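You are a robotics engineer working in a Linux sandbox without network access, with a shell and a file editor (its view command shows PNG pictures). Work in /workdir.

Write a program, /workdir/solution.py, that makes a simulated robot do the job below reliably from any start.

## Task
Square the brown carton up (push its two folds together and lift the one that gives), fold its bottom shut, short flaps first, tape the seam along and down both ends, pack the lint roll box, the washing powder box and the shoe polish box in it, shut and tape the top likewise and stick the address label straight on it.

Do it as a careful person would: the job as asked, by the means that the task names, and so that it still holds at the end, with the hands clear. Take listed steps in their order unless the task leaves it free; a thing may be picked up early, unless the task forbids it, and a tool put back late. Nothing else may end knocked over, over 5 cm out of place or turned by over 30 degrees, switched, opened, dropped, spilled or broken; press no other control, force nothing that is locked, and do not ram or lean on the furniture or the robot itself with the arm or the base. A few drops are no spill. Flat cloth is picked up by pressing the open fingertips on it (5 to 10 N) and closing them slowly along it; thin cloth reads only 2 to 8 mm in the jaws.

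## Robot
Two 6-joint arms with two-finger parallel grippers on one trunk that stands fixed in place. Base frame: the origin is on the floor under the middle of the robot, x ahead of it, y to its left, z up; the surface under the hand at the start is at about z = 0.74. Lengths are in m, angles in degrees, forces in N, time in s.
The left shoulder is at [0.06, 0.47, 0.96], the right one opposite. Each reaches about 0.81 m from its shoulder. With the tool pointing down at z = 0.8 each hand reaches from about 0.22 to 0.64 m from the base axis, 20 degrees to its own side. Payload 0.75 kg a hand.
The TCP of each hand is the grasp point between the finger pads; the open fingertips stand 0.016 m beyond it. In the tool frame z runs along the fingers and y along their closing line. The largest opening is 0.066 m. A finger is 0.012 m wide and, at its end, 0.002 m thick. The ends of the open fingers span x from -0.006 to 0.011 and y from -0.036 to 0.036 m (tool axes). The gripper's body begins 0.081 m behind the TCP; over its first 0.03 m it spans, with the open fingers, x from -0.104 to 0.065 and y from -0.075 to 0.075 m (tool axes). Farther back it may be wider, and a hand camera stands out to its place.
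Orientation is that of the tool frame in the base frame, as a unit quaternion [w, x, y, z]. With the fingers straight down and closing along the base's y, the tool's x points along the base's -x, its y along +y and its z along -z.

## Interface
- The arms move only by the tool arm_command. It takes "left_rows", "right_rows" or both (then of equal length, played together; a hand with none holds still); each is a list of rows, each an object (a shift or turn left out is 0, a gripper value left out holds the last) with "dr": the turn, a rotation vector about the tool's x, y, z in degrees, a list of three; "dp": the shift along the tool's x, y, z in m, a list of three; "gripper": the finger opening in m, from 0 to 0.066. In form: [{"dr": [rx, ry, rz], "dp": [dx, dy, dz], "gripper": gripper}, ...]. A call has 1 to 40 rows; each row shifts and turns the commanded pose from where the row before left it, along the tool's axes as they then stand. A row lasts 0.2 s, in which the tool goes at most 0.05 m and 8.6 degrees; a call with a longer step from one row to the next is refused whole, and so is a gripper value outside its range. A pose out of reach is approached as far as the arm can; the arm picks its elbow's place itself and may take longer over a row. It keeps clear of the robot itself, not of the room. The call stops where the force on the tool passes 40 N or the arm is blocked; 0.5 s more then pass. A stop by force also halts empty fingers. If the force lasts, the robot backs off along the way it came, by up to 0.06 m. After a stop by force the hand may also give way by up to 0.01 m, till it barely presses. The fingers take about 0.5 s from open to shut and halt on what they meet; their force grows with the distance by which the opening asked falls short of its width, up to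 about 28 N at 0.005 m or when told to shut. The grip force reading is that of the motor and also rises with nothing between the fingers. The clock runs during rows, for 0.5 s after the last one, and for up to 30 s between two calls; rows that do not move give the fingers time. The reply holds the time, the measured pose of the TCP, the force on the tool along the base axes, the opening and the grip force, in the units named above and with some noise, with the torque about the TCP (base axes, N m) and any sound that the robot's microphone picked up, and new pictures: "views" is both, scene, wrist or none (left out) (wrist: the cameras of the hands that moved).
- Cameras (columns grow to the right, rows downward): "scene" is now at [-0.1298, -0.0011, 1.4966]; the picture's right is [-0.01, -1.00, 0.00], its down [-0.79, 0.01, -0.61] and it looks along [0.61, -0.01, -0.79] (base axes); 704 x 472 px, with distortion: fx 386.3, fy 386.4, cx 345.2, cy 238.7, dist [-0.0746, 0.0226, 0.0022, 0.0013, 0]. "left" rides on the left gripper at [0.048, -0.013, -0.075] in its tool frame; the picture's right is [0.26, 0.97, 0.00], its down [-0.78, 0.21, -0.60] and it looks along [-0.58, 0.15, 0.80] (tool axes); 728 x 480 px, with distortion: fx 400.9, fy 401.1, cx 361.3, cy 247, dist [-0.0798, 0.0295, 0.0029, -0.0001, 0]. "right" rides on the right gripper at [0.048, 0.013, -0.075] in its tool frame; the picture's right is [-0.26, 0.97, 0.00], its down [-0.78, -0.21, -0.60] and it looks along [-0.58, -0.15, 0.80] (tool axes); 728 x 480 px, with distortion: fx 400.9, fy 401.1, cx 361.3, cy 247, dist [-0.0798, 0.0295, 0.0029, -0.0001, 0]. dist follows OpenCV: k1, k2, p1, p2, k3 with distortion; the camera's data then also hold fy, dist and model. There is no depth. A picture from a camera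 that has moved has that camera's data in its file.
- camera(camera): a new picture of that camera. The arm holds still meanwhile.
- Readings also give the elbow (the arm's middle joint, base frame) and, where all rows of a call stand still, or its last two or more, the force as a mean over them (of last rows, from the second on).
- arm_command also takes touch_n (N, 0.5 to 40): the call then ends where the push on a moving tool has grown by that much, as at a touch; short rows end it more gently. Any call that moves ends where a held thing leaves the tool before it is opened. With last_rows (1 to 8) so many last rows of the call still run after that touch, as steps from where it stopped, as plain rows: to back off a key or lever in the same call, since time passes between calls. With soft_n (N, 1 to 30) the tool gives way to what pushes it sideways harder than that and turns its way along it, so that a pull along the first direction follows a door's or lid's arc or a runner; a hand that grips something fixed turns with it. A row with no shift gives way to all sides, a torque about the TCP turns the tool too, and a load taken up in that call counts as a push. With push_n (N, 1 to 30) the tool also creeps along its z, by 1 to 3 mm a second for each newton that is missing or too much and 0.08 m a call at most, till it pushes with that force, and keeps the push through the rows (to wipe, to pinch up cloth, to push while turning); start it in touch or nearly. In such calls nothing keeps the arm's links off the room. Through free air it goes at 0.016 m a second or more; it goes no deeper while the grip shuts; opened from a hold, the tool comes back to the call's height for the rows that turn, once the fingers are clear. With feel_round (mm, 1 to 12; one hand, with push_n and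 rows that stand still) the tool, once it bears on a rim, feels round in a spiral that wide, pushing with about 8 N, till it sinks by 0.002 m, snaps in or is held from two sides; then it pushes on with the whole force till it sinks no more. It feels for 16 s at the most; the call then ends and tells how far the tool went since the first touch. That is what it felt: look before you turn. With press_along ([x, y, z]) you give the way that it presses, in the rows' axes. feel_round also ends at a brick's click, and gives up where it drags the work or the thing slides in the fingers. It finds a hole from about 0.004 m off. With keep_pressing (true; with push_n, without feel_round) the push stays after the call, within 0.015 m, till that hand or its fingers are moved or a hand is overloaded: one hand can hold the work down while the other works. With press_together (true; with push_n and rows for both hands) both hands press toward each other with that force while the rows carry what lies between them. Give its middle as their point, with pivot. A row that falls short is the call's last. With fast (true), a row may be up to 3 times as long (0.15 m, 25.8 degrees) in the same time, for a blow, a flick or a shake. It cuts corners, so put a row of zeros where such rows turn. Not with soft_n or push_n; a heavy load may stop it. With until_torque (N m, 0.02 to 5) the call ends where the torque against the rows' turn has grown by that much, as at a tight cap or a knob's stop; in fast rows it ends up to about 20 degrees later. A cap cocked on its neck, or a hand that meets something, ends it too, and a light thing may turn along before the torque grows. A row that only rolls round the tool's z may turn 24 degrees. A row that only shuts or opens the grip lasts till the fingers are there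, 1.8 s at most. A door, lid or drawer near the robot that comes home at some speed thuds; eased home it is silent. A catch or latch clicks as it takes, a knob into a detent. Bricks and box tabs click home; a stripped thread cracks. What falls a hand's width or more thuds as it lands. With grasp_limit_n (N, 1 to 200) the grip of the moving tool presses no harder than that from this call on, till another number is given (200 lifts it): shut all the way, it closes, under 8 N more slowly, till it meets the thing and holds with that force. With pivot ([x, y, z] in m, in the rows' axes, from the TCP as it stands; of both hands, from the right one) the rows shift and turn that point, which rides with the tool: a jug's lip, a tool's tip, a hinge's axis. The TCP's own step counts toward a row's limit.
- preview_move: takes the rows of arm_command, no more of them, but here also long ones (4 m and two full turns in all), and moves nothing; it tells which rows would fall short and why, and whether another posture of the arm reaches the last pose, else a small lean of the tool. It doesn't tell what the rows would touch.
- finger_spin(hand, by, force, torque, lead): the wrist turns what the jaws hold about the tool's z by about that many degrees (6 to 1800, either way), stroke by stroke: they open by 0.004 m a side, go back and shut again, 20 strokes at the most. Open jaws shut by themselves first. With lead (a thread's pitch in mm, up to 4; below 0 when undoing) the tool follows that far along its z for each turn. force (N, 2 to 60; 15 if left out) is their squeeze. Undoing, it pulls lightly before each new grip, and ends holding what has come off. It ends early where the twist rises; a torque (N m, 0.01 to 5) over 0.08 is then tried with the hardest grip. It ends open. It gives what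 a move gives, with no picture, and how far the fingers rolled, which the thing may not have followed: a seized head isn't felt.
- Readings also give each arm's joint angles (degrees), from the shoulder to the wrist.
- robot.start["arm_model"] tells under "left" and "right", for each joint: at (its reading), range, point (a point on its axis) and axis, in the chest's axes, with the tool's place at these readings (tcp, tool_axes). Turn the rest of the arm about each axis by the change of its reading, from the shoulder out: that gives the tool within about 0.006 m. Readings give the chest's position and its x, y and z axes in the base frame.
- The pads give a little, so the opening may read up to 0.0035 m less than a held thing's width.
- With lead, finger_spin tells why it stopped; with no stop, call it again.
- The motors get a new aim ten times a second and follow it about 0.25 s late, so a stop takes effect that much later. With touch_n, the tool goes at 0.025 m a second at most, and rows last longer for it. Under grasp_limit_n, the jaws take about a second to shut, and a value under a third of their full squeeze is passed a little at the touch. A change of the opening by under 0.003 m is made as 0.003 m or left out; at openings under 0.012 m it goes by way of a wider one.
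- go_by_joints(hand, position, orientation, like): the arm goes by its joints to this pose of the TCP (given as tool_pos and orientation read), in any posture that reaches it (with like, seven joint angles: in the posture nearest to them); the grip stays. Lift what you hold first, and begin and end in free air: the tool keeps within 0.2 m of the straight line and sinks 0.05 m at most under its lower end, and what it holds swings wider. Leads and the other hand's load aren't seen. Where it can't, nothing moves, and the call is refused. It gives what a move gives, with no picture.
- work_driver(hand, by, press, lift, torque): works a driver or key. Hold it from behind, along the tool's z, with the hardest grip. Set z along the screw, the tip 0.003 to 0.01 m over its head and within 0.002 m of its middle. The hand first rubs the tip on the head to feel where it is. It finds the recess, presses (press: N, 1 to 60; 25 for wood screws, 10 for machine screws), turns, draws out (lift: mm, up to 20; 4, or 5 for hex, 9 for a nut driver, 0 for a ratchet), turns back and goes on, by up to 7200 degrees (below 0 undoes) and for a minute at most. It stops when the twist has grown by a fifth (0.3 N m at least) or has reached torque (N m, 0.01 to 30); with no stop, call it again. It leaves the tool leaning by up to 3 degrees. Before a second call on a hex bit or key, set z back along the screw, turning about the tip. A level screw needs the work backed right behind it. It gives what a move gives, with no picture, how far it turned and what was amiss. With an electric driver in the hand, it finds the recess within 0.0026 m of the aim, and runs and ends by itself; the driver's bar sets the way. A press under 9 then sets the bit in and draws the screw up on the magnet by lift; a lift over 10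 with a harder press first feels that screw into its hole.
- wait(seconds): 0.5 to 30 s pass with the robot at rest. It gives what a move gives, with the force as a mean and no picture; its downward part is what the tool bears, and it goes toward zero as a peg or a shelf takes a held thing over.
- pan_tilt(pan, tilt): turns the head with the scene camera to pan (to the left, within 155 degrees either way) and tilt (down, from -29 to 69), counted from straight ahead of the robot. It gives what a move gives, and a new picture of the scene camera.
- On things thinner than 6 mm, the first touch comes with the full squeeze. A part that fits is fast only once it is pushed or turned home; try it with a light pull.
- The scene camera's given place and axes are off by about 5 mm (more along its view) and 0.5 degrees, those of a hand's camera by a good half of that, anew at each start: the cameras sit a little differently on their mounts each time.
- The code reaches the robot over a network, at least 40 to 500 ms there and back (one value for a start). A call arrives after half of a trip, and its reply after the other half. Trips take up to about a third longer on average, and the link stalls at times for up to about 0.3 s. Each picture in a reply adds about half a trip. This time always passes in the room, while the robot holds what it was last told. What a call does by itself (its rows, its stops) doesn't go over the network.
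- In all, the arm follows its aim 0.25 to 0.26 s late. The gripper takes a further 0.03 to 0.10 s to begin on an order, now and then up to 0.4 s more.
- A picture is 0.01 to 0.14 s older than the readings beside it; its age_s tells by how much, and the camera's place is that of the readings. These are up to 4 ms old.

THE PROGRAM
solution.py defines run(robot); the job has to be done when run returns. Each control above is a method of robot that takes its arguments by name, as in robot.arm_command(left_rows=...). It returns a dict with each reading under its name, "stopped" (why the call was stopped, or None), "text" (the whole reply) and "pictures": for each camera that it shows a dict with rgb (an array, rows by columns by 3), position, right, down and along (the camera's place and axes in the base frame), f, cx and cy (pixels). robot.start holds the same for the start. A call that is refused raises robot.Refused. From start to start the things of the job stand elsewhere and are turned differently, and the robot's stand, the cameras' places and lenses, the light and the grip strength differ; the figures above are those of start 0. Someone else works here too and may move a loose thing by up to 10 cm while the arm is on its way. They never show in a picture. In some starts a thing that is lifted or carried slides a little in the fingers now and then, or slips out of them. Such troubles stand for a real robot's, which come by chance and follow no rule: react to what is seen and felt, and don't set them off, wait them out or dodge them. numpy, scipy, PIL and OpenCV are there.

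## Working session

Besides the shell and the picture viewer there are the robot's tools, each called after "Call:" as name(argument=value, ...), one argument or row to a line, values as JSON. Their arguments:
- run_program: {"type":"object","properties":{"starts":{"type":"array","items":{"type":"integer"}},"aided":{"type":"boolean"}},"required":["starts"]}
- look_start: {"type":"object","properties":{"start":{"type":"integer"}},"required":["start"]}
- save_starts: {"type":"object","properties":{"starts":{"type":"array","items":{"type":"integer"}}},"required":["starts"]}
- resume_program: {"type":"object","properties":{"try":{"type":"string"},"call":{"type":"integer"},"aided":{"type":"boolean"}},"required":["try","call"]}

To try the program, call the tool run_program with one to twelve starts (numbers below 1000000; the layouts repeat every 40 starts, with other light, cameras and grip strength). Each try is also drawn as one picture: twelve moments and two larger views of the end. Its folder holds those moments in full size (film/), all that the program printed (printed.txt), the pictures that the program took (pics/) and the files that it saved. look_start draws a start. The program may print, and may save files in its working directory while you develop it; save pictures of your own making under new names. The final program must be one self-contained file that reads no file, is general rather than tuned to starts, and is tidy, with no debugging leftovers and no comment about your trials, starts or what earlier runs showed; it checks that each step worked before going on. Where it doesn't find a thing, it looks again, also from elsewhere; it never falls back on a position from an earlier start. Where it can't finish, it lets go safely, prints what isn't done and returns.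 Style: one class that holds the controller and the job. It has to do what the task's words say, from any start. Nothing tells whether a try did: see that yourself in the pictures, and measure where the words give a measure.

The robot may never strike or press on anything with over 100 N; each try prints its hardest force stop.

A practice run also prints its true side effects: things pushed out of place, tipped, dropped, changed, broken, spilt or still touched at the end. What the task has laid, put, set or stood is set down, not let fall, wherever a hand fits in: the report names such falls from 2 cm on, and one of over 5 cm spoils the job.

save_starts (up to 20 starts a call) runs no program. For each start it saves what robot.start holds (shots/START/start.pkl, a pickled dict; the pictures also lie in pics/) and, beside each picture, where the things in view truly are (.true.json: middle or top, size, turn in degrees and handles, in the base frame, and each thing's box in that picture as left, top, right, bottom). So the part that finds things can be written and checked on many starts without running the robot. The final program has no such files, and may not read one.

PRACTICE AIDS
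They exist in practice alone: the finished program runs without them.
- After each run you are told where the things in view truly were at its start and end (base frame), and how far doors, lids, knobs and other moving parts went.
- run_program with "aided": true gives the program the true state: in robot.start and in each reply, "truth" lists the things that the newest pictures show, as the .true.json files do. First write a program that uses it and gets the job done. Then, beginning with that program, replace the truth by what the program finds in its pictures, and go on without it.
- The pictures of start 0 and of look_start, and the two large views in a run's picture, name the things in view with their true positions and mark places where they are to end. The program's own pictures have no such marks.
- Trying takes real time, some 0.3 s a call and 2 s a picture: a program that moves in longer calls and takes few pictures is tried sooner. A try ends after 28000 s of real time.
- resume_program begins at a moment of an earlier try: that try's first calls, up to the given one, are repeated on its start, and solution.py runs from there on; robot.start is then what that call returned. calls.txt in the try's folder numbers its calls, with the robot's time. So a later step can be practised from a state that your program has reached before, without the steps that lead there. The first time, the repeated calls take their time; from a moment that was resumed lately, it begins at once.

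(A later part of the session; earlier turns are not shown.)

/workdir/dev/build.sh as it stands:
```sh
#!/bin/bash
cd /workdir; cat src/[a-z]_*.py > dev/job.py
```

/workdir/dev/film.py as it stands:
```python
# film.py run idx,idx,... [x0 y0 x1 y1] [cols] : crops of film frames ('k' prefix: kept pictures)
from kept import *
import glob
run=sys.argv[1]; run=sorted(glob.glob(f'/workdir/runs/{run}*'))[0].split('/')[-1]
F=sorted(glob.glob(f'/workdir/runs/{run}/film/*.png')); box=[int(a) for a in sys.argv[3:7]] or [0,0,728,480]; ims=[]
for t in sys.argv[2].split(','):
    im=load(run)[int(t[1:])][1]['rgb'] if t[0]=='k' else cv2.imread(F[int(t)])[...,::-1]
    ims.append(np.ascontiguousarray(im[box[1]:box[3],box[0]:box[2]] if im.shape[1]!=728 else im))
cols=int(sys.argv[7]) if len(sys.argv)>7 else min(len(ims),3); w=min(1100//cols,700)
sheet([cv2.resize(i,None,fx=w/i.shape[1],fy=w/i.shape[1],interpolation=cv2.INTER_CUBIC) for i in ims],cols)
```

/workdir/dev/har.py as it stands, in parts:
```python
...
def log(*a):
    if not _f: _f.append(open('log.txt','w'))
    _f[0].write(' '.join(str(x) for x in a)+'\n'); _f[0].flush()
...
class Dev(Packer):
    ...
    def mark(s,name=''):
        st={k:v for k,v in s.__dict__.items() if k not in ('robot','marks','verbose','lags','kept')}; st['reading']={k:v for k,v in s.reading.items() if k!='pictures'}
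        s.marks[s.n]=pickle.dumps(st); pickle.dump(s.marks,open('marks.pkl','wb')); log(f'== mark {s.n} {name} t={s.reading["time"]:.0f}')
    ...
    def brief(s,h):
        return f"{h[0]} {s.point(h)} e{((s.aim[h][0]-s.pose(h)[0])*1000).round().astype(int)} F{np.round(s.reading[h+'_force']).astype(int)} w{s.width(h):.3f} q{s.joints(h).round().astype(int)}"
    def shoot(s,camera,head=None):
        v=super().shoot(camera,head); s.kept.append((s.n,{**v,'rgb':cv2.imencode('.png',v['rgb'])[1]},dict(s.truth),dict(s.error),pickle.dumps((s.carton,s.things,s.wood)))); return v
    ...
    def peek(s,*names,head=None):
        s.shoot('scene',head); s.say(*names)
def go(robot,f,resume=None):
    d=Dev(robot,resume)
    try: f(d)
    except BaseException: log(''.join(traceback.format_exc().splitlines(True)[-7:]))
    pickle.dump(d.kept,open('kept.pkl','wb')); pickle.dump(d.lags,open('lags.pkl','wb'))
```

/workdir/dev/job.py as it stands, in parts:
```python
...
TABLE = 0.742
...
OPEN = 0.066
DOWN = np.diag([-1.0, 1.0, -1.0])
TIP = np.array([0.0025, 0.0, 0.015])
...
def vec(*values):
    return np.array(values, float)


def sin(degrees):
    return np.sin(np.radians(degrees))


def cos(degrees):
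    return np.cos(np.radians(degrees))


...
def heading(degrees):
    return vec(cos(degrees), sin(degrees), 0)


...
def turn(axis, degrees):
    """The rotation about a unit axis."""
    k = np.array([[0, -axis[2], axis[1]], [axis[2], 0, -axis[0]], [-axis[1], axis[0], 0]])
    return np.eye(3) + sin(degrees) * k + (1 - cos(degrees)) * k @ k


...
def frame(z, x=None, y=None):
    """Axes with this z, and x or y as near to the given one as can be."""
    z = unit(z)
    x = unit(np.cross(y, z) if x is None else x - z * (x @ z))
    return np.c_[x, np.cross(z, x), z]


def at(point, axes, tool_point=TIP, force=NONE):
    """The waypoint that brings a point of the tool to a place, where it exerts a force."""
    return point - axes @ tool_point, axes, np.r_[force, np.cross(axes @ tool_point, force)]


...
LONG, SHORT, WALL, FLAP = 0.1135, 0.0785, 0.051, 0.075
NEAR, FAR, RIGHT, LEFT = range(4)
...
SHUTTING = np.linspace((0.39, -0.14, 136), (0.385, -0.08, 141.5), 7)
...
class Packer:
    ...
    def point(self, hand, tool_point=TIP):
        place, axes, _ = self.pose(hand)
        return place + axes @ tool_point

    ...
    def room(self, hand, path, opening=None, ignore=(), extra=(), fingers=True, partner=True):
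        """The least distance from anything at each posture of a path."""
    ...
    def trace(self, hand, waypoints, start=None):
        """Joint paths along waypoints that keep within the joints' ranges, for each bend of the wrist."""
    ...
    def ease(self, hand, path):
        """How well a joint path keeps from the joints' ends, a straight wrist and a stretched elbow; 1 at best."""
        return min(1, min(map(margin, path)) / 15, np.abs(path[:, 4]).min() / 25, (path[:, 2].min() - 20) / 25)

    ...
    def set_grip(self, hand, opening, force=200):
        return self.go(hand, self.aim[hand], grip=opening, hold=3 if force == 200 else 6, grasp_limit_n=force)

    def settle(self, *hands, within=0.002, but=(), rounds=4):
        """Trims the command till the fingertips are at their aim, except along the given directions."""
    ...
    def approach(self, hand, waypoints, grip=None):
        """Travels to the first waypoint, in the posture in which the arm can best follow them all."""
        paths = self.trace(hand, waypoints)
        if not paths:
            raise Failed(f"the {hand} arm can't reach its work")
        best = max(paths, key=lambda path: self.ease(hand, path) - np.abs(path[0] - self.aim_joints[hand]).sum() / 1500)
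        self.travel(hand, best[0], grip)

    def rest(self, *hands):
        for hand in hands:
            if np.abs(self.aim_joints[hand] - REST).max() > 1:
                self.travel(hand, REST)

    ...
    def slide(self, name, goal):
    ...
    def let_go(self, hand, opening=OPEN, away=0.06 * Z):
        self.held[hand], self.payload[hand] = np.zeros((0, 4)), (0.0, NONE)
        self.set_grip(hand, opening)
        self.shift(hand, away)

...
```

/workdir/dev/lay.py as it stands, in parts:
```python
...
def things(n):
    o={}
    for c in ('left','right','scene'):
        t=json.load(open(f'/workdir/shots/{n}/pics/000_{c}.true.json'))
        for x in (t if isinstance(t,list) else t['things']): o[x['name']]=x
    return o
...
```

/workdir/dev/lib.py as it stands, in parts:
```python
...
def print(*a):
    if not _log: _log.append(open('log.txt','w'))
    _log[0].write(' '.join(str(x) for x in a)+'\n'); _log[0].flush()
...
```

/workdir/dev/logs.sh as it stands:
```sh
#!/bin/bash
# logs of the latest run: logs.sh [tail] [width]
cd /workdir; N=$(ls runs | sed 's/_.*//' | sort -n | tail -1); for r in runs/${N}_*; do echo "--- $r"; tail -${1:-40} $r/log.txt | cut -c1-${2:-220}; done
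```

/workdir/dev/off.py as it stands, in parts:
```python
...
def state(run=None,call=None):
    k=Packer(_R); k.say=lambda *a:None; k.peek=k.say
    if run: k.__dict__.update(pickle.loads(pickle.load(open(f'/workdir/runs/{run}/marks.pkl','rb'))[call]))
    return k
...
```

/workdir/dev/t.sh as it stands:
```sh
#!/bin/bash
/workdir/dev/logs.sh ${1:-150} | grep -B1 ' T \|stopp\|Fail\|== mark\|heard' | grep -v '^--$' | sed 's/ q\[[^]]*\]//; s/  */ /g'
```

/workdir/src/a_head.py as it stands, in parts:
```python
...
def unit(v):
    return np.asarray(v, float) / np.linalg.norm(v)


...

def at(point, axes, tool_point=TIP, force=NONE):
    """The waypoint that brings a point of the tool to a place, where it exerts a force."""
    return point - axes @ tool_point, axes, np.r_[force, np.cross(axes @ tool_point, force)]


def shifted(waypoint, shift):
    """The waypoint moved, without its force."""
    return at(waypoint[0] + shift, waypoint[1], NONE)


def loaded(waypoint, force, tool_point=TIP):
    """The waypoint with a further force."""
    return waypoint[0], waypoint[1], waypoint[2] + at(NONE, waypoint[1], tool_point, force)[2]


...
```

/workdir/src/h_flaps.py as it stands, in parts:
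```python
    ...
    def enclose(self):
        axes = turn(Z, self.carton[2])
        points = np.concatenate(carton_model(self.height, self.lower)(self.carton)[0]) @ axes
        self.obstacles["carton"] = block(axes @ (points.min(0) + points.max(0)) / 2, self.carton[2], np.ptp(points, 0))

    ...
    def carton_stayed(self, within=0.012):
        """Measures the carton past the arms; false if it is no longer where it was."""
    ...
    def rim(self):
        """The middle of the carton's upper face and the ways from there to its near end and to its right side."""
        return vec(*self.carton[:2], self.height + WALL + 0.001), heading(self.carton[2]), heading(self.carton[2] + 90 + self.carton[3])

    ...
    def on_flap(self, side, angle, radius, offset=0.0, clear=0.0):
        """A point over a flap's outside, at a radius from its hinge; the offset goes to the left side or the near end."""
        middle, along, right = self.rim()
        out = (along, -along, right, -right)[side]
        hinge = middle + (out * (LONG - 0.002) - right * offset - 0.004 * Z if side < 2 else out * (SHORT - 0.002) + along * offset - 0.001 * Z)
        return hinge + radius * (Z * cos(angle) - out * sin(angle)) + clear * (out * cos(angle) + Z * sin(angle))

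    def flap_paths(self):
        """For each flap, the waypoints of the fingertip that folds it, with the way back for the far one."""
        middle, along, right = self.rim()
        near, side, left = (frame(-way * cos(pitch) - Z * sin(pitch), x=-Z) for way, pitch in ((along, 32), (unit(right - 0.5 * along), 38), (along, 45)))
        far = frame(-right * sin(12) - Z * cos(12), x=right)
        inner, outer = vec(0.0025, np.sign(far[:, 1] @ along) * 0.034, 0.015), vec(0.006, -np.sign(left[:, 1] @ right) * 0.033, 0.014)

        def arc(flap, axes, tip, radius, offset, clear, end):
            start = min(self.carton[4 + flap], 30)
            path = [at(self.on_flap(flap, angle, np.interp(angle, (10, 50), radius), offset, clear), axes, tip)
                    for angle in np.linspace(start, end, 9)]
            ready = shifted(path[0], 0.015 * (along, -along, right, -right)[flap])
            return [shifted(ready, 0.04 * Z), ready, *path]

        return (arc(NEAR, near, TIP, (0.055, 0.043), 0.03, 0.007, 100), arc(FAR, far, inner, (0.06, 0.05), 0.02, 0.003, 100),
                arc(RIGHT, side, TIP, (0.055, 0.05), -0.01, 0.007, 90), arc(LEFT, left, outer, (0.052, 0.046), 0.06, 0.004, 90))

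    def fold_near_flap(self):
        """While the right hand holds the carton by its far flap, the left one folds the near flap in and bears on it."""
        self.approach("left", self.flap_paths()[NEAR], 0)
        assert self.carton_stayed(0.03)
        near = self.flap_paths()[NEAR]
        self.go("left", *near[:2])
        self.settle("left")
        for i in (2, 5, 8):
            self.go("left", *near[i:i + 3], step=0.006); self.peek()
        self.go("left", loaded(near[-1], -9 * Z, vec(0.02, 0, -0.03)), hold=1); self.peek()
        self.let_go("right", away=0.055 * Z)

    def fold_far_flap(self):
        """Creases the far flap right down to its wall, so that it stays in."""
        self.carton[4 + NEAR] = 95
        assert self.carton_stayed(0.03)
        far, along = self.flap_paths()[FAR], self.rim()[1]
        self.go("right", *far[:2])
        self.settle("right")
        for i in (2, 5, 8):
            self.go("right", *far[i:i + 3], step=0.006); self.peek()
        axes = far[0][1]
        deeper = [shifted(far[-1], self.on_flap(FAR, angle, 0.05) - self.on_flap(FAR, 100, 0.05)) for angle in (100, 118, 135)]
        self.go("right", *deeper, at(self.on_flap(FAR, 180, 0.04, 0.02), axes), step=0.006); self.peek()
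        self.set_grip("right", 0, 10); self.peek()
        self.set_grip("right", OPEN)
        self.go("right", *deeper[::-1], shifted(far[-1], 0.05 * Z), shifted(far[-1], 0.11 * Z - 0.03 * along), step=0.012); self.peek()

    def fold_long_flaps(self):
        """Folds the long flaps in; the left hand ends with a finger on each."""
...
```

```bash
cd /workdir && cat > solution.py <<'E'
import sys; sys.path.insert(0,'/workdir/dev')
from har import *
def f(d):
    d.verbose=1
    for k,(off,R,tip,g,dy) in enumerate(((0,DOWN,TIP,.04,-.03),(-.09,DOWN,TIP,.04,.03),(-.09,frame(Y*cos(40)-Z*sin(40),x=-Z),vec(.011,0,.016),0,-.03),(0,frame(Y*cos(40)-Z*sin(40),x=-Z),vec(.011,0,.016),0,.03))):
        p=vec(*d.things['flat'][:2],TABLE+.011)+off*X-.05*Y
        P=[at(p+.04*Z,R,tip),at(p,R,tip),at(p,R,tip,-6*Z),at(p+dy*Y,R,tip,-6*Z),at(p+dy*Y+.04*Z,R,tip)]
        d.approach('right',P,g); d.settle('right'); d.go('right',*P[1:3],step=.008,hold=1); d.peek(); d.go('right',P[3],step=.004,hold=1); d.peek(); d.go('right',P[4])
def run(robot): go(robot,f,('073_start0',86))
E
```

```text
(no output)
```

Call:
resume_program(
  try="073_start0",
  call=86,
  aided=true,
)

```text
start 0: the program ran to its end; ended at 182 s after 33 calls; force stops 0; side effects: none; picture: runs/090_start0/film.png
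truly, at the start (base frame, m): brown carton middle [0.405, 0.005, 0.742], turned -90.0 degrees; lint roll box middle [0.595, 0.079, 0.763], turned 138.0 degrees; brown carton inside top [0.36, 0.005, 0.818], turned -90.0 degrees; washing powder box middle [0.629, -0.098, 0.76], turned 10.0 degrees; shoe polish box middle [0.6, -0.205, 0.758], turned -177.0 degrees; address label middle [0.55, 0.22, 0.815], turned -90.0 degrees; brown carton back bottom flap middle [0.316, -0.145, 0.751], turned to 0.0 degrees (shut 90.0, open 0.0); brown carton back wall middle [0.405, -0.145, 0.751], turned to 178.0 degrees (shut 90.0, open 0.0); brown carton left bottom flap middle [0.32, 0.04, 0.748], turned to 0.0 degrees (shut 90.0, open 0.0); brown carton front bottom flap middle [0.316, 0.005, 0.742], turned to 0.0 degrees (shut 90.0, open 0.0); brown carton back top flap middle [0.494, -0.145, 0.751], turned to 0.0 degrees (shut 90.0, open 0.0); brown carton left wall middle [0.405, 0.04, 0.748], turned to 2.0 degrees (shut 90.0, open 0.0); brown carton left top flap middle [0.49, 0.04, 0.748], turned to 0.0 degrees (shut 90.0, open 0.0); brown carton front top flap middle [0.494, 0.005, 0.742], turned to 0.0 degrees (shut 90.0, open 0.0); label feeder middle [0.576, 0.22, 0.777], turned -90.0 degrees; red tape gun middle [0.444, -0.403, 0.769], turned 5.0 degrees
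truly, at the end (base frame, m): brown carton middle [0.407, 0.001, 0.742], turned -91.0 degrees; lint roll box middle [0.595, 0.079, 0.763], turned 138.0 degrees; brown carton inside top [0.363, 0.001, 0.818], turned -91.0 degrees; washing powder box middle [0.629, -0.098, 0.76], turned 10.0 degrees; shoe polish box middle [0.6, -0.205, 0.758], turned -177.0 degrees; address label middle [0.55, 0.22, 0.815], turned -90.0 degrees; brown carton back wall middle [0.405, -0.149, 0.751], turned to 178.0 degrees (shut 90.0, open 0.0); brown carton back top flap middle [0.494, -0.151, 0.751], turned to 0.0 degrees (shut 90.0, open 0.0); brown carton back bottom flap middle [0.316, -0.148, 0.751], turned to 0.4 degrees (shut 90.0, open 0.0); brown carton front top flap middle [0.496, -0.001, 0.742], turned to 0.0 degrees (shut 90.0, open 0.0); brown carton left wall middle [0.408, 0.036, 0.748], turned to 2.0 degrees (shut 90.0, open 0.0); brown carton front bottom flap middle [0.319, 0.002, 0.742], turned to 0.0 degrees (shut 90.0, open 0.0); brown carton left top flap middle [0.493, 0.034, 0.748], turned to 0.0 degrees (shut 90.0, open 0.0); brown carton left bottom flap middle [0.323, 0.037, 0.748], turned to 0.0 degrees (shut 90.0, open 0.0); red tape gun middle [0.444, -0.403, 0.769], turned 5.0 degrees; label feeder middle [0.576, 0.22, 0.777], turned -90.0 degrees
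truly, parts that move: brown carton back bottom flap turns from 90 (shut) to 0 (open) degrees: 0 at the start, 0 to 0.5 on the way, 0.4 at the end; brown carton back wall turns from 90 (shut) to 0 (open) degrees: 178 at the start, 178 to 178 on the way, 178 at the end; brown carton left bottom flap turns from 90 (shut) to 0 (open) degrees: 0 at the start, 0 to 0 on the way, 0 at the end; brown carton front bottom flap turns from 90 (shut) to 0 (open) degrees: 0 at the start, 0 to 0 on the way, 0 at the end; brown carton back top flap turns from 90 (shut) to 0 (open) degrees: 0 at the start, 0 to 0 on the way, 0 at the end; brown carton left wall turns from 90 (shut) to 0 (open) degrees: 2 at the start, 2 to 2 on the way, 2 at the end; brown carton left top flap turns from 90 (shut) to 0 (open) degrees: 0 at the start, 0 to 0 on the way, 0 at the end; brown carton front top flap turns from 90 (shut) to 0 (open) degrees: 0 at the start, 0 to 0 on the way, 0 at the end
```

```bash
cd /workdir && dev/t.sh
```

```text
#90 r [ 0.408 -0.119 0.754] e[-1 -1 -1] F[ 1 0 16] w0.040
#91 T carton:[0.405, 0.005, 0.743] y-90 t1 lw=2
#92 r [ 0.403 -0.143 0.755] e[ 3 -7 -2] F[5 6 4] w0.040
#93 T carton:[0.4, -0.018, 0.743] y-90 t1 lw=2
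#99 r [ 0.317 -0.119 0.754] e[-1 -1 -1] F[-1 0 11] w0.040
#100 T carton:[0.4, -0.021, 0.742] y-90 t0 lw=2
#101 r [ 0.323 -0.094 0.754] e[-6 4 -1] F[-3 -8 9] w0.040
#102 T carton:[0.408, 0.001, 0.742] y-91 t0 lw=2
#108 r [ 0.317 -0.116 0.758] e[0 1 2] F[-1 -2 8] w0.000
#109 T carton:[0.407, 0.001, 0.746] y-91 t2 lw=2
#110 r [ 0.316 -0.146 0.757] e[1 1 3] F[3 2 0] w0.000
#111 T carton:[0.407, 0.001, 0.746] y-91 t2 lw=2
#115 r [ 0.408 -0.116 0.759] e[-1 1 1] F[-2 -1 8] w0.000
#116 T carton:[0.407, 0.001, 0.746] y-91 t2 lw=2
#117 r [ 0.407 -0.085 0.759] e[0 0 1] F[-3 -2 9] w0.000
#118 T carton:[0.407, 0.001, 0.742] y-91 t0 lw=2
```

```bash
cd /workdir && cat > solution.py <<'E'
import sys; sys.path.insert(0,'/workdir/dev')
from har import *
def f(d):
    y0=d.truth['brown carton']['centre'][1]
    for e,roll in ((10,0),(20,0),(32,0),(15,180),(28,180),(40,180),(15,90),(30,90),(45,90)):
        R=frame(Y*sin(e)-Z*cos(e),x=-Y)@turn(Z,roll); tip=vec({0:.011,180:-.006,90:0}[roll],0,.016)
        d.shoot('scene'); ya=d.truth['brown carton']['centre'][1]; dy=.03 if ya<y0-.005 else -.03
        p=vec(*d.things['flat'][:2],TABLE+.011)-.05*Y
        P=[at(p+.04*Z,R,tip),at(p,R,tip),at(p,R,tip,-7*Z),at(p+dy*Y,R,tip,-7*Z),at(p+dy*Y+.04*Z,R,tip)]
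        try: d.approach('right',P,0)
        except Failed: log(e,roll,'no'); continue
        d.settle('right'); d.go('right',*P[1:3],step=.008,hold=1); z=d.point('right',tip)[2]; d.go('right',P[3],step=.004,hold=1); d.shoot('scene'); b=d.brief('right'); d.go('right',P[4])
        log(e,roll,'moved',round((d.truth['brown carton']['centre'][1]-ya)/dy,2),'z',round(z,4),b)
def run(robot): go(robot,f,('073_start0',86))
E
```

```text
(no output)
```

Call:
resume_program(
  try="073_start0",
  call=86,
  aided=true,
)

```text
start 0: the program ran to its end; ended at 242 s after 78 calls; force stops 0; side effects: none; picture: runs/091_start0/film.png
truly, at the start (base frame, m): brown carton middle [0.405, 0.005, 0.742], turned -90.0 degrees; lint roll box middle [0.595, 0.079, 0.763], turned 138.0 degrees; brown carton inside top [0.36, 0.005, 0.818], turned -90.0 degrees; washing powder box middle [0.629, -0.098, 0.76], turned 10.0 degrees; shoe polish box middle [0.6, -0.205, 0.758], turned -177.0 degrees; address label middle [0.55, 0.22, 0.815], turned -90.0 degrees; brown carton back bottom flap middle [0.316, -0.145, 0.751], turned to 0.0 degrees (shut 90.0, open 0.0); brown carton back wall middle [0.405, -0.145, 0.751], turned to 178.0 degrees (shut 90.0, open 0.0); brown carton left bottom flap middle [0.32, 0.04, 0.748], turned to 0.0 degrees (shut 90.0, open 0.0); brown carton front bottom flap middle [0.316, 0.005, 0.742], turned to 0.0 degrees (shut 90.0, open 0.0); brown carton back top flap middle [0.494, -0.145, 0.751], turned to 0.0 degrees (shut 90.0, open 0.0); brown carton left wall middle [0.405, 0.04, 0.748], turned to 2.0 degrees (shut 90.0, open 0.0); brown carton left top flap middle [0.49, 0.04, 0.748], turned to 0.0 degrees (shut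 90.0, open 0.0); brown carton front top flap middle [0.494, 0.005, 0.742], turned to 0.0 degrees (shut 90.0, open 0.0); label feeder middle [0.576, 0.22, 0.777], turned -90.0 degrees; red tape gun middle [0.444, -0.403, 0.769], turned 5.0 degrees
truly, at the end (base frame, m): lint roll box middle [0.595, 0.079, 0.763], turned 138.0 degrees; brown carton inside top [0.325, -0.148, 0.818], turned -83.0 degrees; washing powder box middle [0.629, -0.098, 0.76], turned 10.0 degrees; shoe polish box middle [0.6, -0.205, 0.758], turned -177.0 degrees; address label middle [0.55, 0.22, 0.815], turned -90.0 degrees; brown carton front top flap middle [0.458, -0.132, 0.742], turned to 0.0 degrees (shut 90.0, open 0.0); brown carton left wall middle [0.365, -0.108, 0.748], turned to 2.0 degrees (shut 90.0, open 0.0); brown carton left top flap middle [0.45, -0.098, 0.748], turned to 0.0 degrees (shut 90.0, open 0.0); brown carton back wall middle [0.386, -0.291, 0.751], turned to 178.0 degrees (shut 90.0, open 0.0); brown carton back top flap middle [0.475, -0.281, 0.751], turned to -0.0 degrees (shut 90.0, open 0.0); brown carton front bottom flap middle [0.281, -0.153, 0.742], turned to 0.0 degrees (shut 90.0, open 0.0); brown carton left bottom flap middle [0.281, -0.117, 0.748], turned to 0.0 degrees (shut 90.0, open 0.0); brown carton back bottom flap middle [0.298, -0.301, 0.751], turned to 0.0 degrees (shut 90.0, open 0.0); red tape gun middle [0.446, -0.449, 0.769], turned -5.0 degrees; twin castor middle [0.555, 0.482, 0.784], turned -90.0 degrees; twin castor middle [0.555, 0.558, 0.784], turned -90.0 degrees
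truly, parts that move: brown carton back bottom flap turns from 90 (shut) to 0 (open) degrees: 0 at the start, 0 to 0 on the way, 0 at the end; brown carton back wall turns from 90 (shut) to 0 (open) degrees: 178 at the start, 178 to 178 on the way, 178 at the end; brown carton left bottom flap turns from 90 (shut) to 0 (open) degrees: 0 at the start, 0 to 0 on the way, 0 at the end; brown carton front bottom flap turns from 90 (shut) to 0 (open) degrees: 0 at the start, 0 to 0 on the way, 0 at the end; brown carton back top flap turns from 90 (shut) to 0 (open) degrees: 0 at the start, 0 to 0 on the way, -0 at the end; brown carton left wall turns from 90 (shut) to 0 (open) degrees: 2 at the start, 2 to 2 on the way, 2 at the end; brown carton left top flap turns from 90 (shut) to 0 (open) degrees: 0 at the start, 0 to 0 on the way, 0 at the end; brown carton front top flap turns from 90 (shut) to 0 (open) degrees: 0 at the start, 0 to 0 on the way, 0 at the end
```

```bash
cd /workdir && dev/logs.sh
```

```text
--- runs/091_start0
10 0 moved -0.0 z 0.7528 r [ 0.402 -0.136  0.756] e[ 5 -6  0] F[4 7 4] w0.000 q[ 41  37  94  11  43 -57]
20 0 moved -0.0 z 0.7529 r [ 0.4   -0.136  0.757] e[ 6 -7  0] F[3 5 3] w0.000 q[ 38  35 101  28  36 -75]
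32 0 moved -0.0 z 0.7525 r [ 0.402 -0.137  0.758] e[ 5 -6  0] F[2 5 3] w0.000 q[  33   34  107   55   33 -103]
15 180 moved -0.0 z 0.7528 r [ 0.4   -0.135  0.756] e[ 6 -7  0] F[5 7 4] w0.000 q[ 39  35  98  20  39 114]
28 180 moved -0.0 z 0.7515 r [ 0.399 -0.136  0.756] e[ 7 -7  2] F[4 6 5] w0.000 q[ 34  34 105  46  33  85]
40 180 moved -0.0 z 0.7578 r [ 0.41  -0.144  0.764] e[-3  0 -5] F[ 5  2 -5] w0.000 q[ 28  35 110  72  36  57]
15 90 moved -0.0 z 0.7527 r [ 0.394 -0.143  0.754] e[10 -7  0] F[3 8 6] w0.000 q[ 39  35 100  20  38  23]
30 90 moved -0.0 z 0.7524 r [ 0.4   -0.144  0.754] e[ 4 -7  0] F[2 5 1] w0.000 q[ 32  34 107  51  33 -11]
45 90 moved -0.0 z 0.7526 r [ 0.404 -0.149  0.755] e[ 0 -2 -1] F[3 3 0] w0.000 q[ 26  37 112  81  39 -44]
```

```bash
cd /workdir && python - <<'E'
import re
s=open('src/h_flaps.py').read()
a=s.index('    def flap_paths'); b=s.index('    def fold_far_flap')
s=s[:a]+'''    def flap_paths(self):
        """For each flap, the waypoints of the fingertip that folds it, with the way back for the far one."""
        middle, along, right = self.rim()
        side, left = (frame(-way * cos(pitch) - Z * sin(pitch), x=-Z) for way, pitch in ((unit(right - 0.5 * along), 38), (along, 45)))
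        far = frame(-right * sin(12) - Z * cos(12), x=right)
        inner, outer = vec(0.0025, np.sign(far[:, 1] @ along) * 0.034, 0.015), vec(0.006, -np.sign(left[:, 1] @ right) * 0.033, 0.014)

        def arc(flap, axes, tip, radius, offset, clear, end):
            start = min(self.carton[4 + flap], 30)
            path = [at(self.on_flap(flap, angle, np.interp(angle, (10, 50), radius), offset, clear), axes, tip)
                    for angle in np.linspace(start, end, 9)]
            ready = shifted(path[0], 0.015 * (along, -along, right, -right)[flap])
            return [shifted(ready, 0.04 * Z), ready, *path]

        near = [at(self.on_flap(NEAR, angle, FLAP, 0.03) + lift * Z, sloping(-along, 0.15 * angle), vec(0.014, 0, -0.004))
                for angle, lift in ((0, 0.04), (0, 0.012), (0, -0.004), (15, -0.002), (30, 0), (45, 0), (60, 0))]
        near += [at(self.on_flap(NEAR, 0, lift, 0.03), sloping(-along, pitch), vec(0.021, 0, back))
                 for lift, pitch, back in ((0.015, 15, -0.048), (0.004, 22, -0.036), (0, 32, -0.028))]
        return (near, arc(FAR, far, inner * (1, -1, 1), (0.06, 0.055), 0.02, 0.002, 95),
                arc(RIGHT, side, TIP, (0.06, 0.058), -0.01, 0.007, 90), arc(LEFT, left, outer, (0.052, 0.046), 0.06, 0.004, 90))

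    def fold_near_flap(self):
        """While the right hand holds the carton by its far flap, the left one folds the near flap in and bears on it."""
        self.approach("left", self.flap_paths()[NEAR], 0)
        assert self.carton_stayed(0.03)
        near = self.flap_paths()[NEAR]
        self.go("left", *near[:2])
        self.settle("left")
        for i in (2, 4, 6, 8):
            self.go("left", *near[i:i + 2], step=0.006); self.peek()
        self.go("left", loaded(near[-1], -9 * Z, vec(0.02, 0, -0.03)), hold=1); self.peek()
        self.let_go("right", away=0.055 * Z)

'''+s[b:]
open('src/h_flaps.py','w').write(s)
s=open('src/a_head.py').read()
s=s.replace('''def at(point,''','''def sloping(way, pitch):
    """Tool axes that point along a level way and down by the pitch, with the hand's camera beneath."""
    return frame(way * cos(pitch) - Z * sin(pitch), x=-way * sin(pitch) - Z * cos(pitch))


def at(point,''')
open('src/a_head.py','w').write(s)
E
dev/build.sh; cat > solution.py <<'E'
import sys; sys.path.insert(0,'/workdir/dev')
from har import *
def f(d):
    d.verbose=1; d.fold_near_flap(); d.peek(); d.mark('near')
def run(robot): go(robot,f,('086_start0',144))
E
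```

```text
(no output)
```

Call:
resume_program(
  try="086_start0",
  call=144,
  aided=true,
)

```text
start 0: the program ran to its end; ended at 275 s after 20 calls; force stops 0; side effects: post carton left bottom is still touched; picture: runs/092_start0/film.png
truly, at the start (base frame, m): brown carton middle [0.405, 0.005, 0.742], turned -90.0 degrees; lint roll box middle [0.595, 0.079, 0.763], turned 138.0 degrees; brown carton inside top [0.36, 0.005, 0.818], turned -90.0 degrees; washing powder box middle [0.629, -0.098, 0.76], turned 10.0 degrees; shoe polish box middle [0.6, -0.205, 0.758], turned -177.0 degrees; address label middle [0.55, 0.22, 0.815], turned -90.0 degrees; brown carton back bottom flap middle [0.316, -0.145, 0.751], turned to 0.0 degrees (shut 90.0, open 0.0); brown carton back wall middle [0.405, -0.145, 0.751], turned to 178.0 degrees (shut 90.0, open 0.0); brown carton left bottom flap middle [0.32, 0.04, 0.748], turned to 0.0 degrees (shut 90.0, open 0.0); brown carton front bottom flap middle [0.316, 0.005, 0.742], turned to 0.0 degrees (shut 90.0, open 0.0); brown carton back top flap middle [0.494, -0.145, 0.751], turned to 0.0 degrees (shut 90.0, open 0.0); brown carton left wall middle [0.405, 0.04, 0.748], turned to 2.0 degrees (shut 90.0, open 0.0); brown carton left top flap middle [0.49, 0.04, 0.748], turned to 0.0 degrees (shut 90.0, open 0.0); brown carton front top flap middle [0.494, 0.005, 0.742], turned to 0.0 degrees (shut 90.0, open 0.0); label feeder middle [0.576, 0.22, 0.777], turned -90.0 degrees; red tape gun middle [0.444, -0.403, 0.769], turned 5.0 degrees
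truly, at the end (base frame, m): brown carton middle [0.331, -0.205, 0.866], turned -40.0 degrees; lint roll box middle [0.595, 0.079, 0.763], turned 138.0 degrees; brown carton inside top [0.381, -0.146, 0.911], turned -40.0 degrees; washing powder box middle [0.629, -0.098, 0.76], turned 10.0 degrees; shoe polish box middle [0.6, -0.205, 0.758], turned -177.0 degrees; address label middle [0.55, 0.22, 0.815], turned -90.0 degrees; brown carton left bottom flap middle [0.324, -0.098, 0.905], turned to 103.1 degrees (shut 90.0, open 0.0); brown carton right bottom flap middle [0.467, -0.22, 0.951], turned to -1.5 degrees (shut 90.0, open 0.0); brown carton left wall middle [0.296, -0.074, 0.866], turned to 89.9 degrees (shut 90.0, open 0.0); brown carton back bottom flap middle [0.435, -0.083, 0.955], turned to -8.8 degrees (shut 90.0, open 0.0); brown carton back wall middle [0.431, -0.088, 0.866], turned to 90.1 degrees (shut 90.0, open 0.0); brown carton front bottom flap middle [0.331, -0.205, 0.955], turned to 0.1 degrees (shut 90.0, open 0.0); brown carton left top flap middle [0.296, -0.074, 0.782], turned to 0.0 degrees (shut 90.0, open 0.0); brown carton right wall middle [0.466, -0.219, 0.866], turned to 89.9 degrees (shut 90.0, open 0.0); brown carton back top flap middle [0.43, -0.088, 0.778], turned to 1.0 degrees (shut 90.0, open 0.0); brown carton front top flap middle [0.331, -0.205, 0.778], turned to 0.5 degrees (shut 90.0, open 0.0)
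truly, parts that move: brown carton back bottom flap turns from 90 (shut) to 0 (open) degrees: 0 at the start, -8.8 to 0 on the way, -8.8 at the end; brown carton back wall turns from 90 (shut) to 0 (open) degrees: 178 at the start, 89.9 to 178 on the way, 90.1 at the end; brown carton left bottom flap turns from 90 (shut) to 0 (open) degrees: 0 at the start, -1 to 103.1 on the way, 103.1 at the end; brown carton front bottom flap turns from 90 (shut) to 0 (open) degrees: 0 at the start, 0 to 0.1 on the way, 0.1 at the end; brown carton back top flap turns from 90 (shut) to 0 (open) degrees: 0 at the start, 0 to 1 on the way, 1 at the end; brown carton left wall turns from 90 (shut) to 0 (open) degrees: 2 at the start, 2 to 90.1 on the way, 89.9 at the end; brown carton left top flap turns from 90 (shut) to 0 (open) degrees: 0 at the start, 0 to 0 on the way, 0 at the end; brown carton front top flap turns from 90 (shut) to 0 (open) degrees: 0 at the start, 0 to 1.5 on the way, 0.5 at the end
```

```bash
cd /workdir && dev/t.sh
```

```text
stayed [ 0.384 -0.15 139.902 -2.877 -1.207 -1.131 0.305 -5.108] 0.18472405399859754
#149 T KB=-9 carton:[0.333, -0.209, 0.866] y-40 t90 lw=88
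#152 l [ 0.347 -0.082 1. ] e[ 2 0 -3] F[-4 6 3] w0.000
#153 T KB=-9 carton:[0.333, -0.21, 0.866] y-40 t90 lB=12 lw=88
#154 l [ 0.371 -0.105 0.987] e[ 4 1 -8] F[-3 4 5] w0.000
#155 T KB=-9 carton:[0.334, -0.211, 0.866] y-40 t90 lB=36 lw=88
#156 l [ 0.382 -0.096 0.945] e[-12 -3 -12] F[ 6 -8 2] w0.000
#157 T KB=-9 carton:[0.331, -0.205, 0.866] y-40 t90 lB=74 lw=90
#158 l [ 0.359 -0.086 0.912] e[-4 -1 -3] F[ 1 0 -1] w0.000
#159 T KB=-9 carton:[0.331, -0.205, 0.866] y-40 t90 lB=102 lw=90
#160 l [ 0.357 -0.086 0.911] e[-3 0 -2] F[ 1 -2 3] w0.000
#161 T KB=-9 carton:[0.331, -0.205, 0.866] y-40 t90 lB=103 lw=90
#163 r [ 0.471 -0.217 1.007] e[0 0 2] F[ 1 0 -3] w0.066
#164 T KB=-9 carton:[0.331, -0.205, 0.866] y-40 t90 lB=103 lw=90
== mark 164 near t=275
```

```bash
cd /workdir && sed -i 's/arc(FAR, far, inner \* (1, -1, 1), (0.06, 0.055), 0.02, 0.002, 95)/arc(FAR, far, inner, (0.06, 0.053), 0.02, 0.003, 100)/' src/h_flaps.py && dev/build.sh; cat > solution.py <<'E'
import sys; sys.path.insert(0,'/workdir/dev')
from har import *
def f(d):
    d.verbose=1; d.fold_far_flap(); d.mark('far'); d.fold_long_flaps(); d.rest('right'); d.peek(); d.mark('long')
def run(robot): go(robot,f,('092_start0',164))
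E
```

```text
(no output)
```

Call:
resume_program(
  try="092_start0",
  call=164,
  aided=true,
)

```text
start 0: the program ran to its end; ended at 339 s after 41 calls; force stops 0; side effects: post carton left bottom is still touched; post carton front bottom is still touched; picture: runs/093_start0/film.png
truly, at the start (base frame, m): brown carton middle [0.405, 0.005, 0.742], turned -90.0 degrees; lint roll box middle [0.595, 0.079, 0.763], turned 138.0 degrees; brown carton inside top [0.36, 0.005, 0.818], turned -90.0 degrees; washing powder box middle [0.629, -0.098, 0.76], turned 10.0 degrees; shoe polish box middle [0.6, -0.205, 0.758], turned -177.0 degrees; address label middle [0.55, 0.22, 0.815], turned -90.0 degrees; brown carton back bottom flap middle [0.316, -0.145, 0.751], turned to 0.0 degrees (shut 90.0, open 0.0); brown carton back wall middle [0.405, -0.145, 0.751], turned to 178.0 degrees (shut 90.0, open 0.0); brown carton left bottom flap middle [0.32, 0.04, 0.748], turned to 0.0 degrees (shut 90.0, open 0.0); brown carton front bottom flap middle [0.316, 0.005, 0.742], turned to 0.0 degrees (shut 90.0, open 0.0); brown carton back top flap middle [0.494, -0.145, 0.751], turned to 0.0 degrees (shut 90.0, open 0.0); brown carton left wall middle [0.405, 0.04, 0.748], turned to 2.0 degrees (shut 90.0, open 0.0); brown carton left top flap middle [0.49, 0.04, 0.748], turned to 0.0 degrees (shut 90.0, open 0.0); brown carton front top flap middle [0.494, 0.005, 0.742], turned to 0.0 degrees (shut 90.0, open 0.0); label feeder middle [0.576, 0.22, 0.777], turned -90.0 degrees; red tape gun middle [0.444, -0.403, 0.769], turned 5.0 degrees
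truly, at the end (base frame, m): brown carton middle [0.384, -0.164, 0.883], turned -14.0 degrees; lint roll box middle [0.595, 0.079, 0.763], turned 138.0 degrees; shoe polish box middle [0.6, -0.205, 0.758], turned -177.0 degrees; address label middle [0.55, 0.22, 0.815], turned -90.0 degrees; brown carton left bottom flap middle [0.326, -0.071, 0.896], turned to 121.7 degrees (shut 90.0, open 0.0); brown carton left wall middle [0.299, -0.063, 0.864], turned to 87.4 degrees (shut 90.0, open 0.0); brown carton front bottom flap middle [0.37, -0.159, 0.97], turned to 0.0 degrees (shut 90.0, open 0.0); brown carton back wall middle [0.428, -0.016, 0.883], turned to 92.6 degrees (shut 90.0, open 0.0); brown carton back bottom flap middle [0.415, -0.004, 0.97], turned to -12.0 degrees (shut 90.0, open 0.0); brown carton right bottom flap middle [0.471, -0.104, 0.936], turned to 99.1 degrees (shut 90.0, open 0.0); brown carton left top flap middle [0.313, -0.067, 0.78], turned to 0.0 degrees (shut 90.0, open 0.0); brown carton front top flap middle [0.399, -0.168, 0.795], turned to 0.6 degrees (shut 90.0, open 0.0); brown carton back top flap middle [0.442, -0.021, 0.795], turned to 1.2 degrees (shut 90.0, open 0.0); brown carton right wall middle [0.513, -0.117, 0.902], turned to 87.4 degrees (shut 90.0, open 0.0); brown carton right top flap middle [0.527, -0.121, 0.818], turned to 0.0 degrees (shut 90.0, open 0.0); red tape gun middle [0.444, -0.403, 0.769], turned 5.0 degrees
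truly, parts that move: brown carton back bottom flap turns from 90 (shut) to 0 (open) degrees: 0 at the start, -12 to 0 on the way, -12 at the end; brown carton back wall turns from 90 (shut) to 0 (open) degrees: 178 at the start, 89.9 to 178 on the way, 92.6 at the end; brown carton left bottom flap turns from 90 (shut) to 0 (open) degrees: 0 at the start, -1 to 121.7 on the way, 121.7 at the end; brown carton front bottom flap turns from 90 (shut) to 0 (open) degrees: 0 at the start, 0 to 1.5 on the way, 0 at the end; brown carton back top flap turns from 90 (shut) to 0 (open) degrees: 0 at the start, 0 to 2.7 on the way, 1.2 at the end; brown carton left wall turns from 90 (shut) to 0 (open) degrees: 2 at the start, 2 to 90.1 on the way, 87.4 at the end; brown carton left top flap turns from 90 (shut) to 0 (open) degrees: 0 at the start, 0 to 0 on the way, 0 at the end; brown carton front top flap turns from 90 (shut) to 0 (open) degrees: 0 at the start, -1 to 1.5 on the way, 0.6 at the end
```

```bash
cd /workdir && dev/t.sh
```

```text
stayed [ 0.381 -0.146 140.156 -1.135 103.225 0.013 0.786 -8.529] 0.1936375815927912
#165 T KB=-9 carton:[0.331, -0.205, 0.866] y-40 t90 lB=103 lw=90
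#171 r [ 0.494 -0.212 0.979] e[ -4 1 -10] F[9 3 4] w0.066
#172 T KB=-9 carton:[0.321, -0.196, 0.866] y-41 t90 lB=102 lw=87 rB=8
#173 r [ 0.479 -0.201 0.955] e[ -8 6 -12] F[8 1 7] w0.065
#174 T KB=-9 carton:[0.316, -0.192, 0.866] y-41 t90 lB=101 lw=87 rB=25
#175 r [ 0.47 -0.191 0.922] e[ -5 0 -12] F[ 2 -2 8] w0.066
#176 T KB=-9 carton:[0.316, -0.191, 0.866] y-41 t90 lB=101 lw=87 rB=86
#177 r [ 0.478 -0.191 0.885] e[ 3 -11 -9] F[-1 2 6] w0.066
#178 T KB=-8 KT=2 carton:[0.317, -0.19, 0.866] y-41 t90 lB=101 lw=87 rB=149
#179 r [ 0.479 -0.196 0.88 ] e[ 1 -6 -4] F[1 1 2] w0.008
#180 T KB=-8 carton:[0.33, -0.204, 0.866] y-41 t90 lB=105 lw=88 rB=172
#182 r [ 0.487 -0.207 1.025] e[ 1 -3 -5] F[-6 -2 -3] w0.066
#183 T KB=-8 carton:[0.33, -0.204, 0.866] y-40 t90 lB=105 lw=88 rB=100
== mark 183 far t=304
#189 r [ 0.363 -0.184 0.963] e[0 2 2] F[-4 -3 0] w0.000
#190 T KB=-8 KT=2 carton:[0.386, -0.188, 0.866] y-20 t90 lB=107 lw=87 rB=100
#191 r [ 0.377 -0.171 0.915] e[ 0 4 10] F[ 0 -1 3] w0.000
#192 T KB=-5 KT=3 carton:[0.407, -0.175, 0.866] y-16 t90 lB=109 lw=87 rB=100
#195 l [ 0.388 -0.054 0.971] e[-3 -3 1] F[ 0 -1 4] w0.065
#196 T KB=-12 KT=2 carton:[0.408, -0.169, 0.872] y-16 t92 lB=69 lw=88 rB=100
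#197 l [ 0.35 -0.096 0.957] e[-2 -2 2] F[-3 8 0] w0.066
#198 T KB=-12 KT=2 carton:[0.407, -0.173, 0.866] y-16 t90 lB=69 lw=88 rB=100
#199 l [ 0.344 -0.111 0.93 ] e[-7 -1 -5] F[0 1 3] w0.066
#200 T KB=-12 carton:[0.408, -0.174, 0.867] y-15 t90 lB=82 lw=87 rB=100
#203 r [ 0.343 -0.52 1.076] e[ -1 306 -104] F[ 0 0 -2] w0.000
#205 T KB=-12 carton:[0.384, -0.164, 0.883] y-14 t90 lB=122 lw=87 rB=99
== mark 205 long t=339
```

```bash
cd /workdir && python dev/film.py 093 k0,k1,k2,k6,k7,k8 200 60 560 360 3
```

```text
(no output)
```

View /workdir/tmp/m.png

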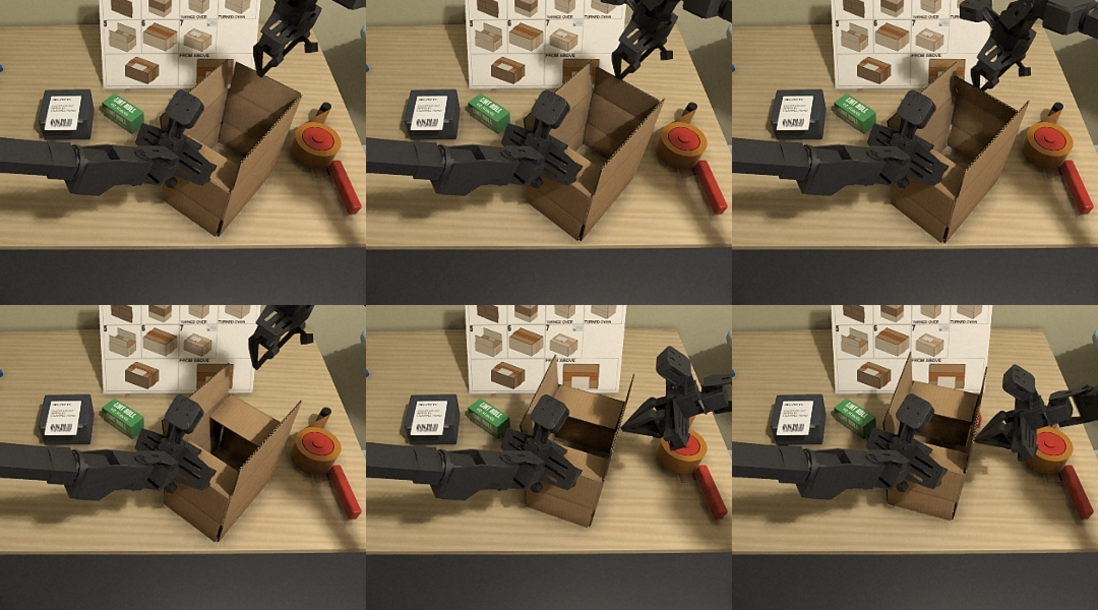

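```bash
cd /workdir && python - <<'E'
s=open('src/h_flaps.py').read()
a=s.index('    def flap_paths')
s=s[:a]+'''    def folding(self, flap):
        """Waypoints that fold a flap in. The finger's sloping side bears down on its edge, so the carton doesn't slide."""
        way, offset = ((180, 0.03), (-40, 0.045), (-80, -0.01), (130, 0.03))[flap]
        way, start = heading(self.carton[2] + way), np.clip(self.carton[4 + flap], -25, 45)
        stages = [(start, 0.04), (start, 0.012), *zip(np.linspace(start, 72, 6), np.linspace(-0.004 if flap < 2 else -0.008, 0, 6))]
        path = [at(self.on_flap(flap, angle, FLAP, offset) + lift * Z, sloping(way, np.interp(angle, (-25, 0, 20, 72), (-22, 0, 3, 20))),
                   vec(0.014, 0, -0.004)) for angle, lift in stages]
        if flap == NEAR:
            return path + [at(self.on_flap(flap, 0, 0, offset), sloping(way, 24), vec(0.021, 0, -0.03), -5 * Z)]
        return path + [at(self.on_flap(flap, 90, 0.052, offset, 0.002), sloping(way, 32), vec(0.011, 0, 0.016), -(4, 9)[flap > 1] * Z)]

    def fold(self, hand, flap):
        self.approach(hand, self.folding(flap), 0)
        assert self.carton_stayed(0.03)
        path = self.folding(flap)
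        self.go(hand, *path[:2])
        self.settle(hand)
        for i in (2, 4, 6, 8):
            self.go(hand, *path[i:i + 2], step=0.006, hold=1); self.peek()
        self.carton[4 + flap] = 90

    def lift_off(self, hand, height=0.07):
        back = -unit(self.aim[hand][1][:, 2] * (1, 1, 0))
        self.go(hand, shifted(self.aim[hand], 0.02 * Z + 0.003 * back), shifted(self.aim[hand], height * Z + 0.03 * back), step=0.012)

    def crease_far_flap(self):
        """Pinches the far flap against its wall, so that it stays in."""
        middle, along, right = self.rim()
        axes = frame(-right * sin(12) - Z * cos(12), x=right)
        inner = vec(0.0025, np.sign(axes[:, 1] @ along) * 0.034, 0.015)
        path = [at(self.on_flap(FAR, angle, 0.05, 0.01, 0.003), axes, inner) for angle in (50, 75, 100, 118, 135)]
        path = [shifted(path[0], 0.07 * Z), *path, at(self.on_flap(FAR, 180, 0.04, 0.01), axes)]
        self.approach("right", path, OPEN)
        self.settle("right"); self.peek()
        self.go("right", *path[1:], step=0.006); self.peek()
        self.set_grip("right", 0, 10); self.peek()
        self.set_grip("right", OPEN)
        self.go("right", *path[-2::-1], step=0.012); self.peek()
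        self.carton[4 + FAR] = 98

    def holding_shut(self, offset=0.06, force=14):
        """The left hand's waypoint with a fingertip on each long flap."""
        middle, along, right = self.rim()
        return at(middle + offset * along, sloping(-along, 45), vec(0.011, 0, 0.016), -force * Z)

    def fold_flaps(self):
        """Folds the upper flaps in, the short ones first; the left hand ends holding them shut."""
        self.fold("left", NEAR)
        self.let_go("right", away=0.055 * Z)
        self.fold("right", FAR)
        self.lift_off("right", 0.1)
        self.crease_far_flap(); self.mark("far")
        self.fold("right", RIGHT)
        self.lift_off("left", 0.11)
        self.fold("left", LEFT)
        hold = self.holding_shut()
        self.go("left", shifted(self.aim["left"], 0.008 * Z), shifted(hold, 0.012 * Z - 0.03 * self.rim()[2]))
        self.go("left", shifted(hold, 0.012 * Z), grip=OPEN, step=0.008, hold=1)
        self.go("left", hold, step=0.006, hold=1)
        self.lift_off("right")
        self.enclose()
'''
open('src/h_flaps.py','w').write(s)
E
dev/build.sh; cat > solution.py <<'E'
import sys; sys.path.insert(0,'/workdir/dev')
from har import *
def f(d):
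    d.verbose=1; d.fold_flaps(); d.rest('right'); d.peek(); d.mark('long')
def run(robot): go(robot,f,('086_start0',144))
E
cat dev/off.py; cat > tmp/a.py <<'E'
import sys; sys.path.insert(0,'/workdir/dev')
from off import *
d=state('086_start0',144)
for pl in (SHUTTING[0],SHUTTING[-1]):
    d.carton[:4]=*pl,0; d.carton[7]=-9
    for h,f in (('left',0),('right',1),('right',2),('left',3)):
        P=d.trace(h,d.folding(f)); print(f,[(round(d.ease(h,p),2),d.room(h,p,0,ignore=['carton'],partner=False).min().round(3),p[0].round()) for p in P])
E
python tmp/a.py
```

```text
from kept import *
job.log=print
class _R: start=pickle.load(open('/workdir/shots/0/start.pkl','rb'))
def state(run=None,call=None):
    k=Packer(_R); k.say=lambda *a:None; k.peek=k.say
    if run: k.__dict__.update(pickle.loads(pickle.load(open(f'/workdir/runs/{run}/marks.pkl','rb'))[call]))
    return k
def why(h,W):
    for q in inverse(h,W[0]):
        o=[]
        for w in W:
            q=nearest(h,w,q)
            if q is None: o.append('far'); break
            o.append(' '.join(f'{x:.0f}' for x in q)+('!' if margin(q)<2 else ''))
        print(' | '.join(o))
def best(k,h,W,**o):
    P=k.trace(h,W)
    if not P: return None
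    p=max(P,key=lambda p:k.ease(h,p)); return round(float(k.ease(h,p)),2),round(float(k.room(h,p,**o).min()*1000))
def getview(run,i=-1):
    n,s,t,e,(c,th,w)=load(run)[i]; v=corrected(s,e[s['camera']]); v['colour']=log_colour(v['rgb'])-w[s['camera']]; return v,t,c
def facegap(k,h,w,opening,flaps=None,skip=10):
    c=k.carton.copy()
    if flaps is not None: c[4:]=flaps
    S=placed(np.r_[hand_spheres(opening),k.held[h]][skip:],w); g=[]
    for f in carton_model(k.height,k.lower)(c)[0]:
        u,v=f[1]-f[0],f[2]-f[1]; g.append(gap_to(S,(f.mean(0),np.c_[unit(u),unit(v),unit(np.cross(u,v))],vec(np.linalg.norm(u)/2,np.linalg.norm(v)/2,.001))))
    return round(min(g)*1000)
0 [(np.float64(0.91), np.float64(0.108), array([  71.,   19.,  108., -141.,   46.,  150.])), (np.float64(0.91), np.float64(0.108), array([ 71.,  19., 108.,  39., -46., -30.]))]
1 [(1, np.float64(0.147), array([  12.,   30.,   88.,   92.,   85., -118.])), (1, np.float64(0.147), array([ 12.,  30.,  88., -88., -85.,  62.]))]
2 [(np.float64(0.49), np.float64(0.072), array([  31.,  -11.,  149.,  149.,   55., -160.])), (np.float64(0.83), np.float64(0.072), array([ 31., -11., 149., -31., -55.,  20.]))]
3 [(1, np.float64(0.123), array([  41.,   40.,   77.,  116.,   62., -126.])), (1, np.float64(0.123), array([ 41.,  40.,  77., -64., -62.,  54.]))]
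0 [(1, np.float64(0.095), array([  73.,   13.,  119., -135.,   53.,  148.])), (1, np.float64(0.095), array([ 73.,  13., 119.,  45., -53., -32.]))]
1 [(1, np.float64(0.166), array([  19.,   37.,   76.,   93.,   82., -113.])), (1, np.float64(0.166), array([ 19.,  37.,  76., -87., -82.,  67.]))]
2 [(np.float64(0.52), np.float64(0.104), array([  38.,   -4.,  142.,  151.,   53., -161.])), (np.float64(0.77), np.float64(0.104), array([ 38.,  -4., 142., -29., -53.,  19.]))]
3 [(1, np.float64(0.134), array([  37.,   29.,   97.,  121.,   65., -135.])), (1, np.float64(0.134), array([ 37.,  29.,  97., -59., -65.,  45.]))]
```

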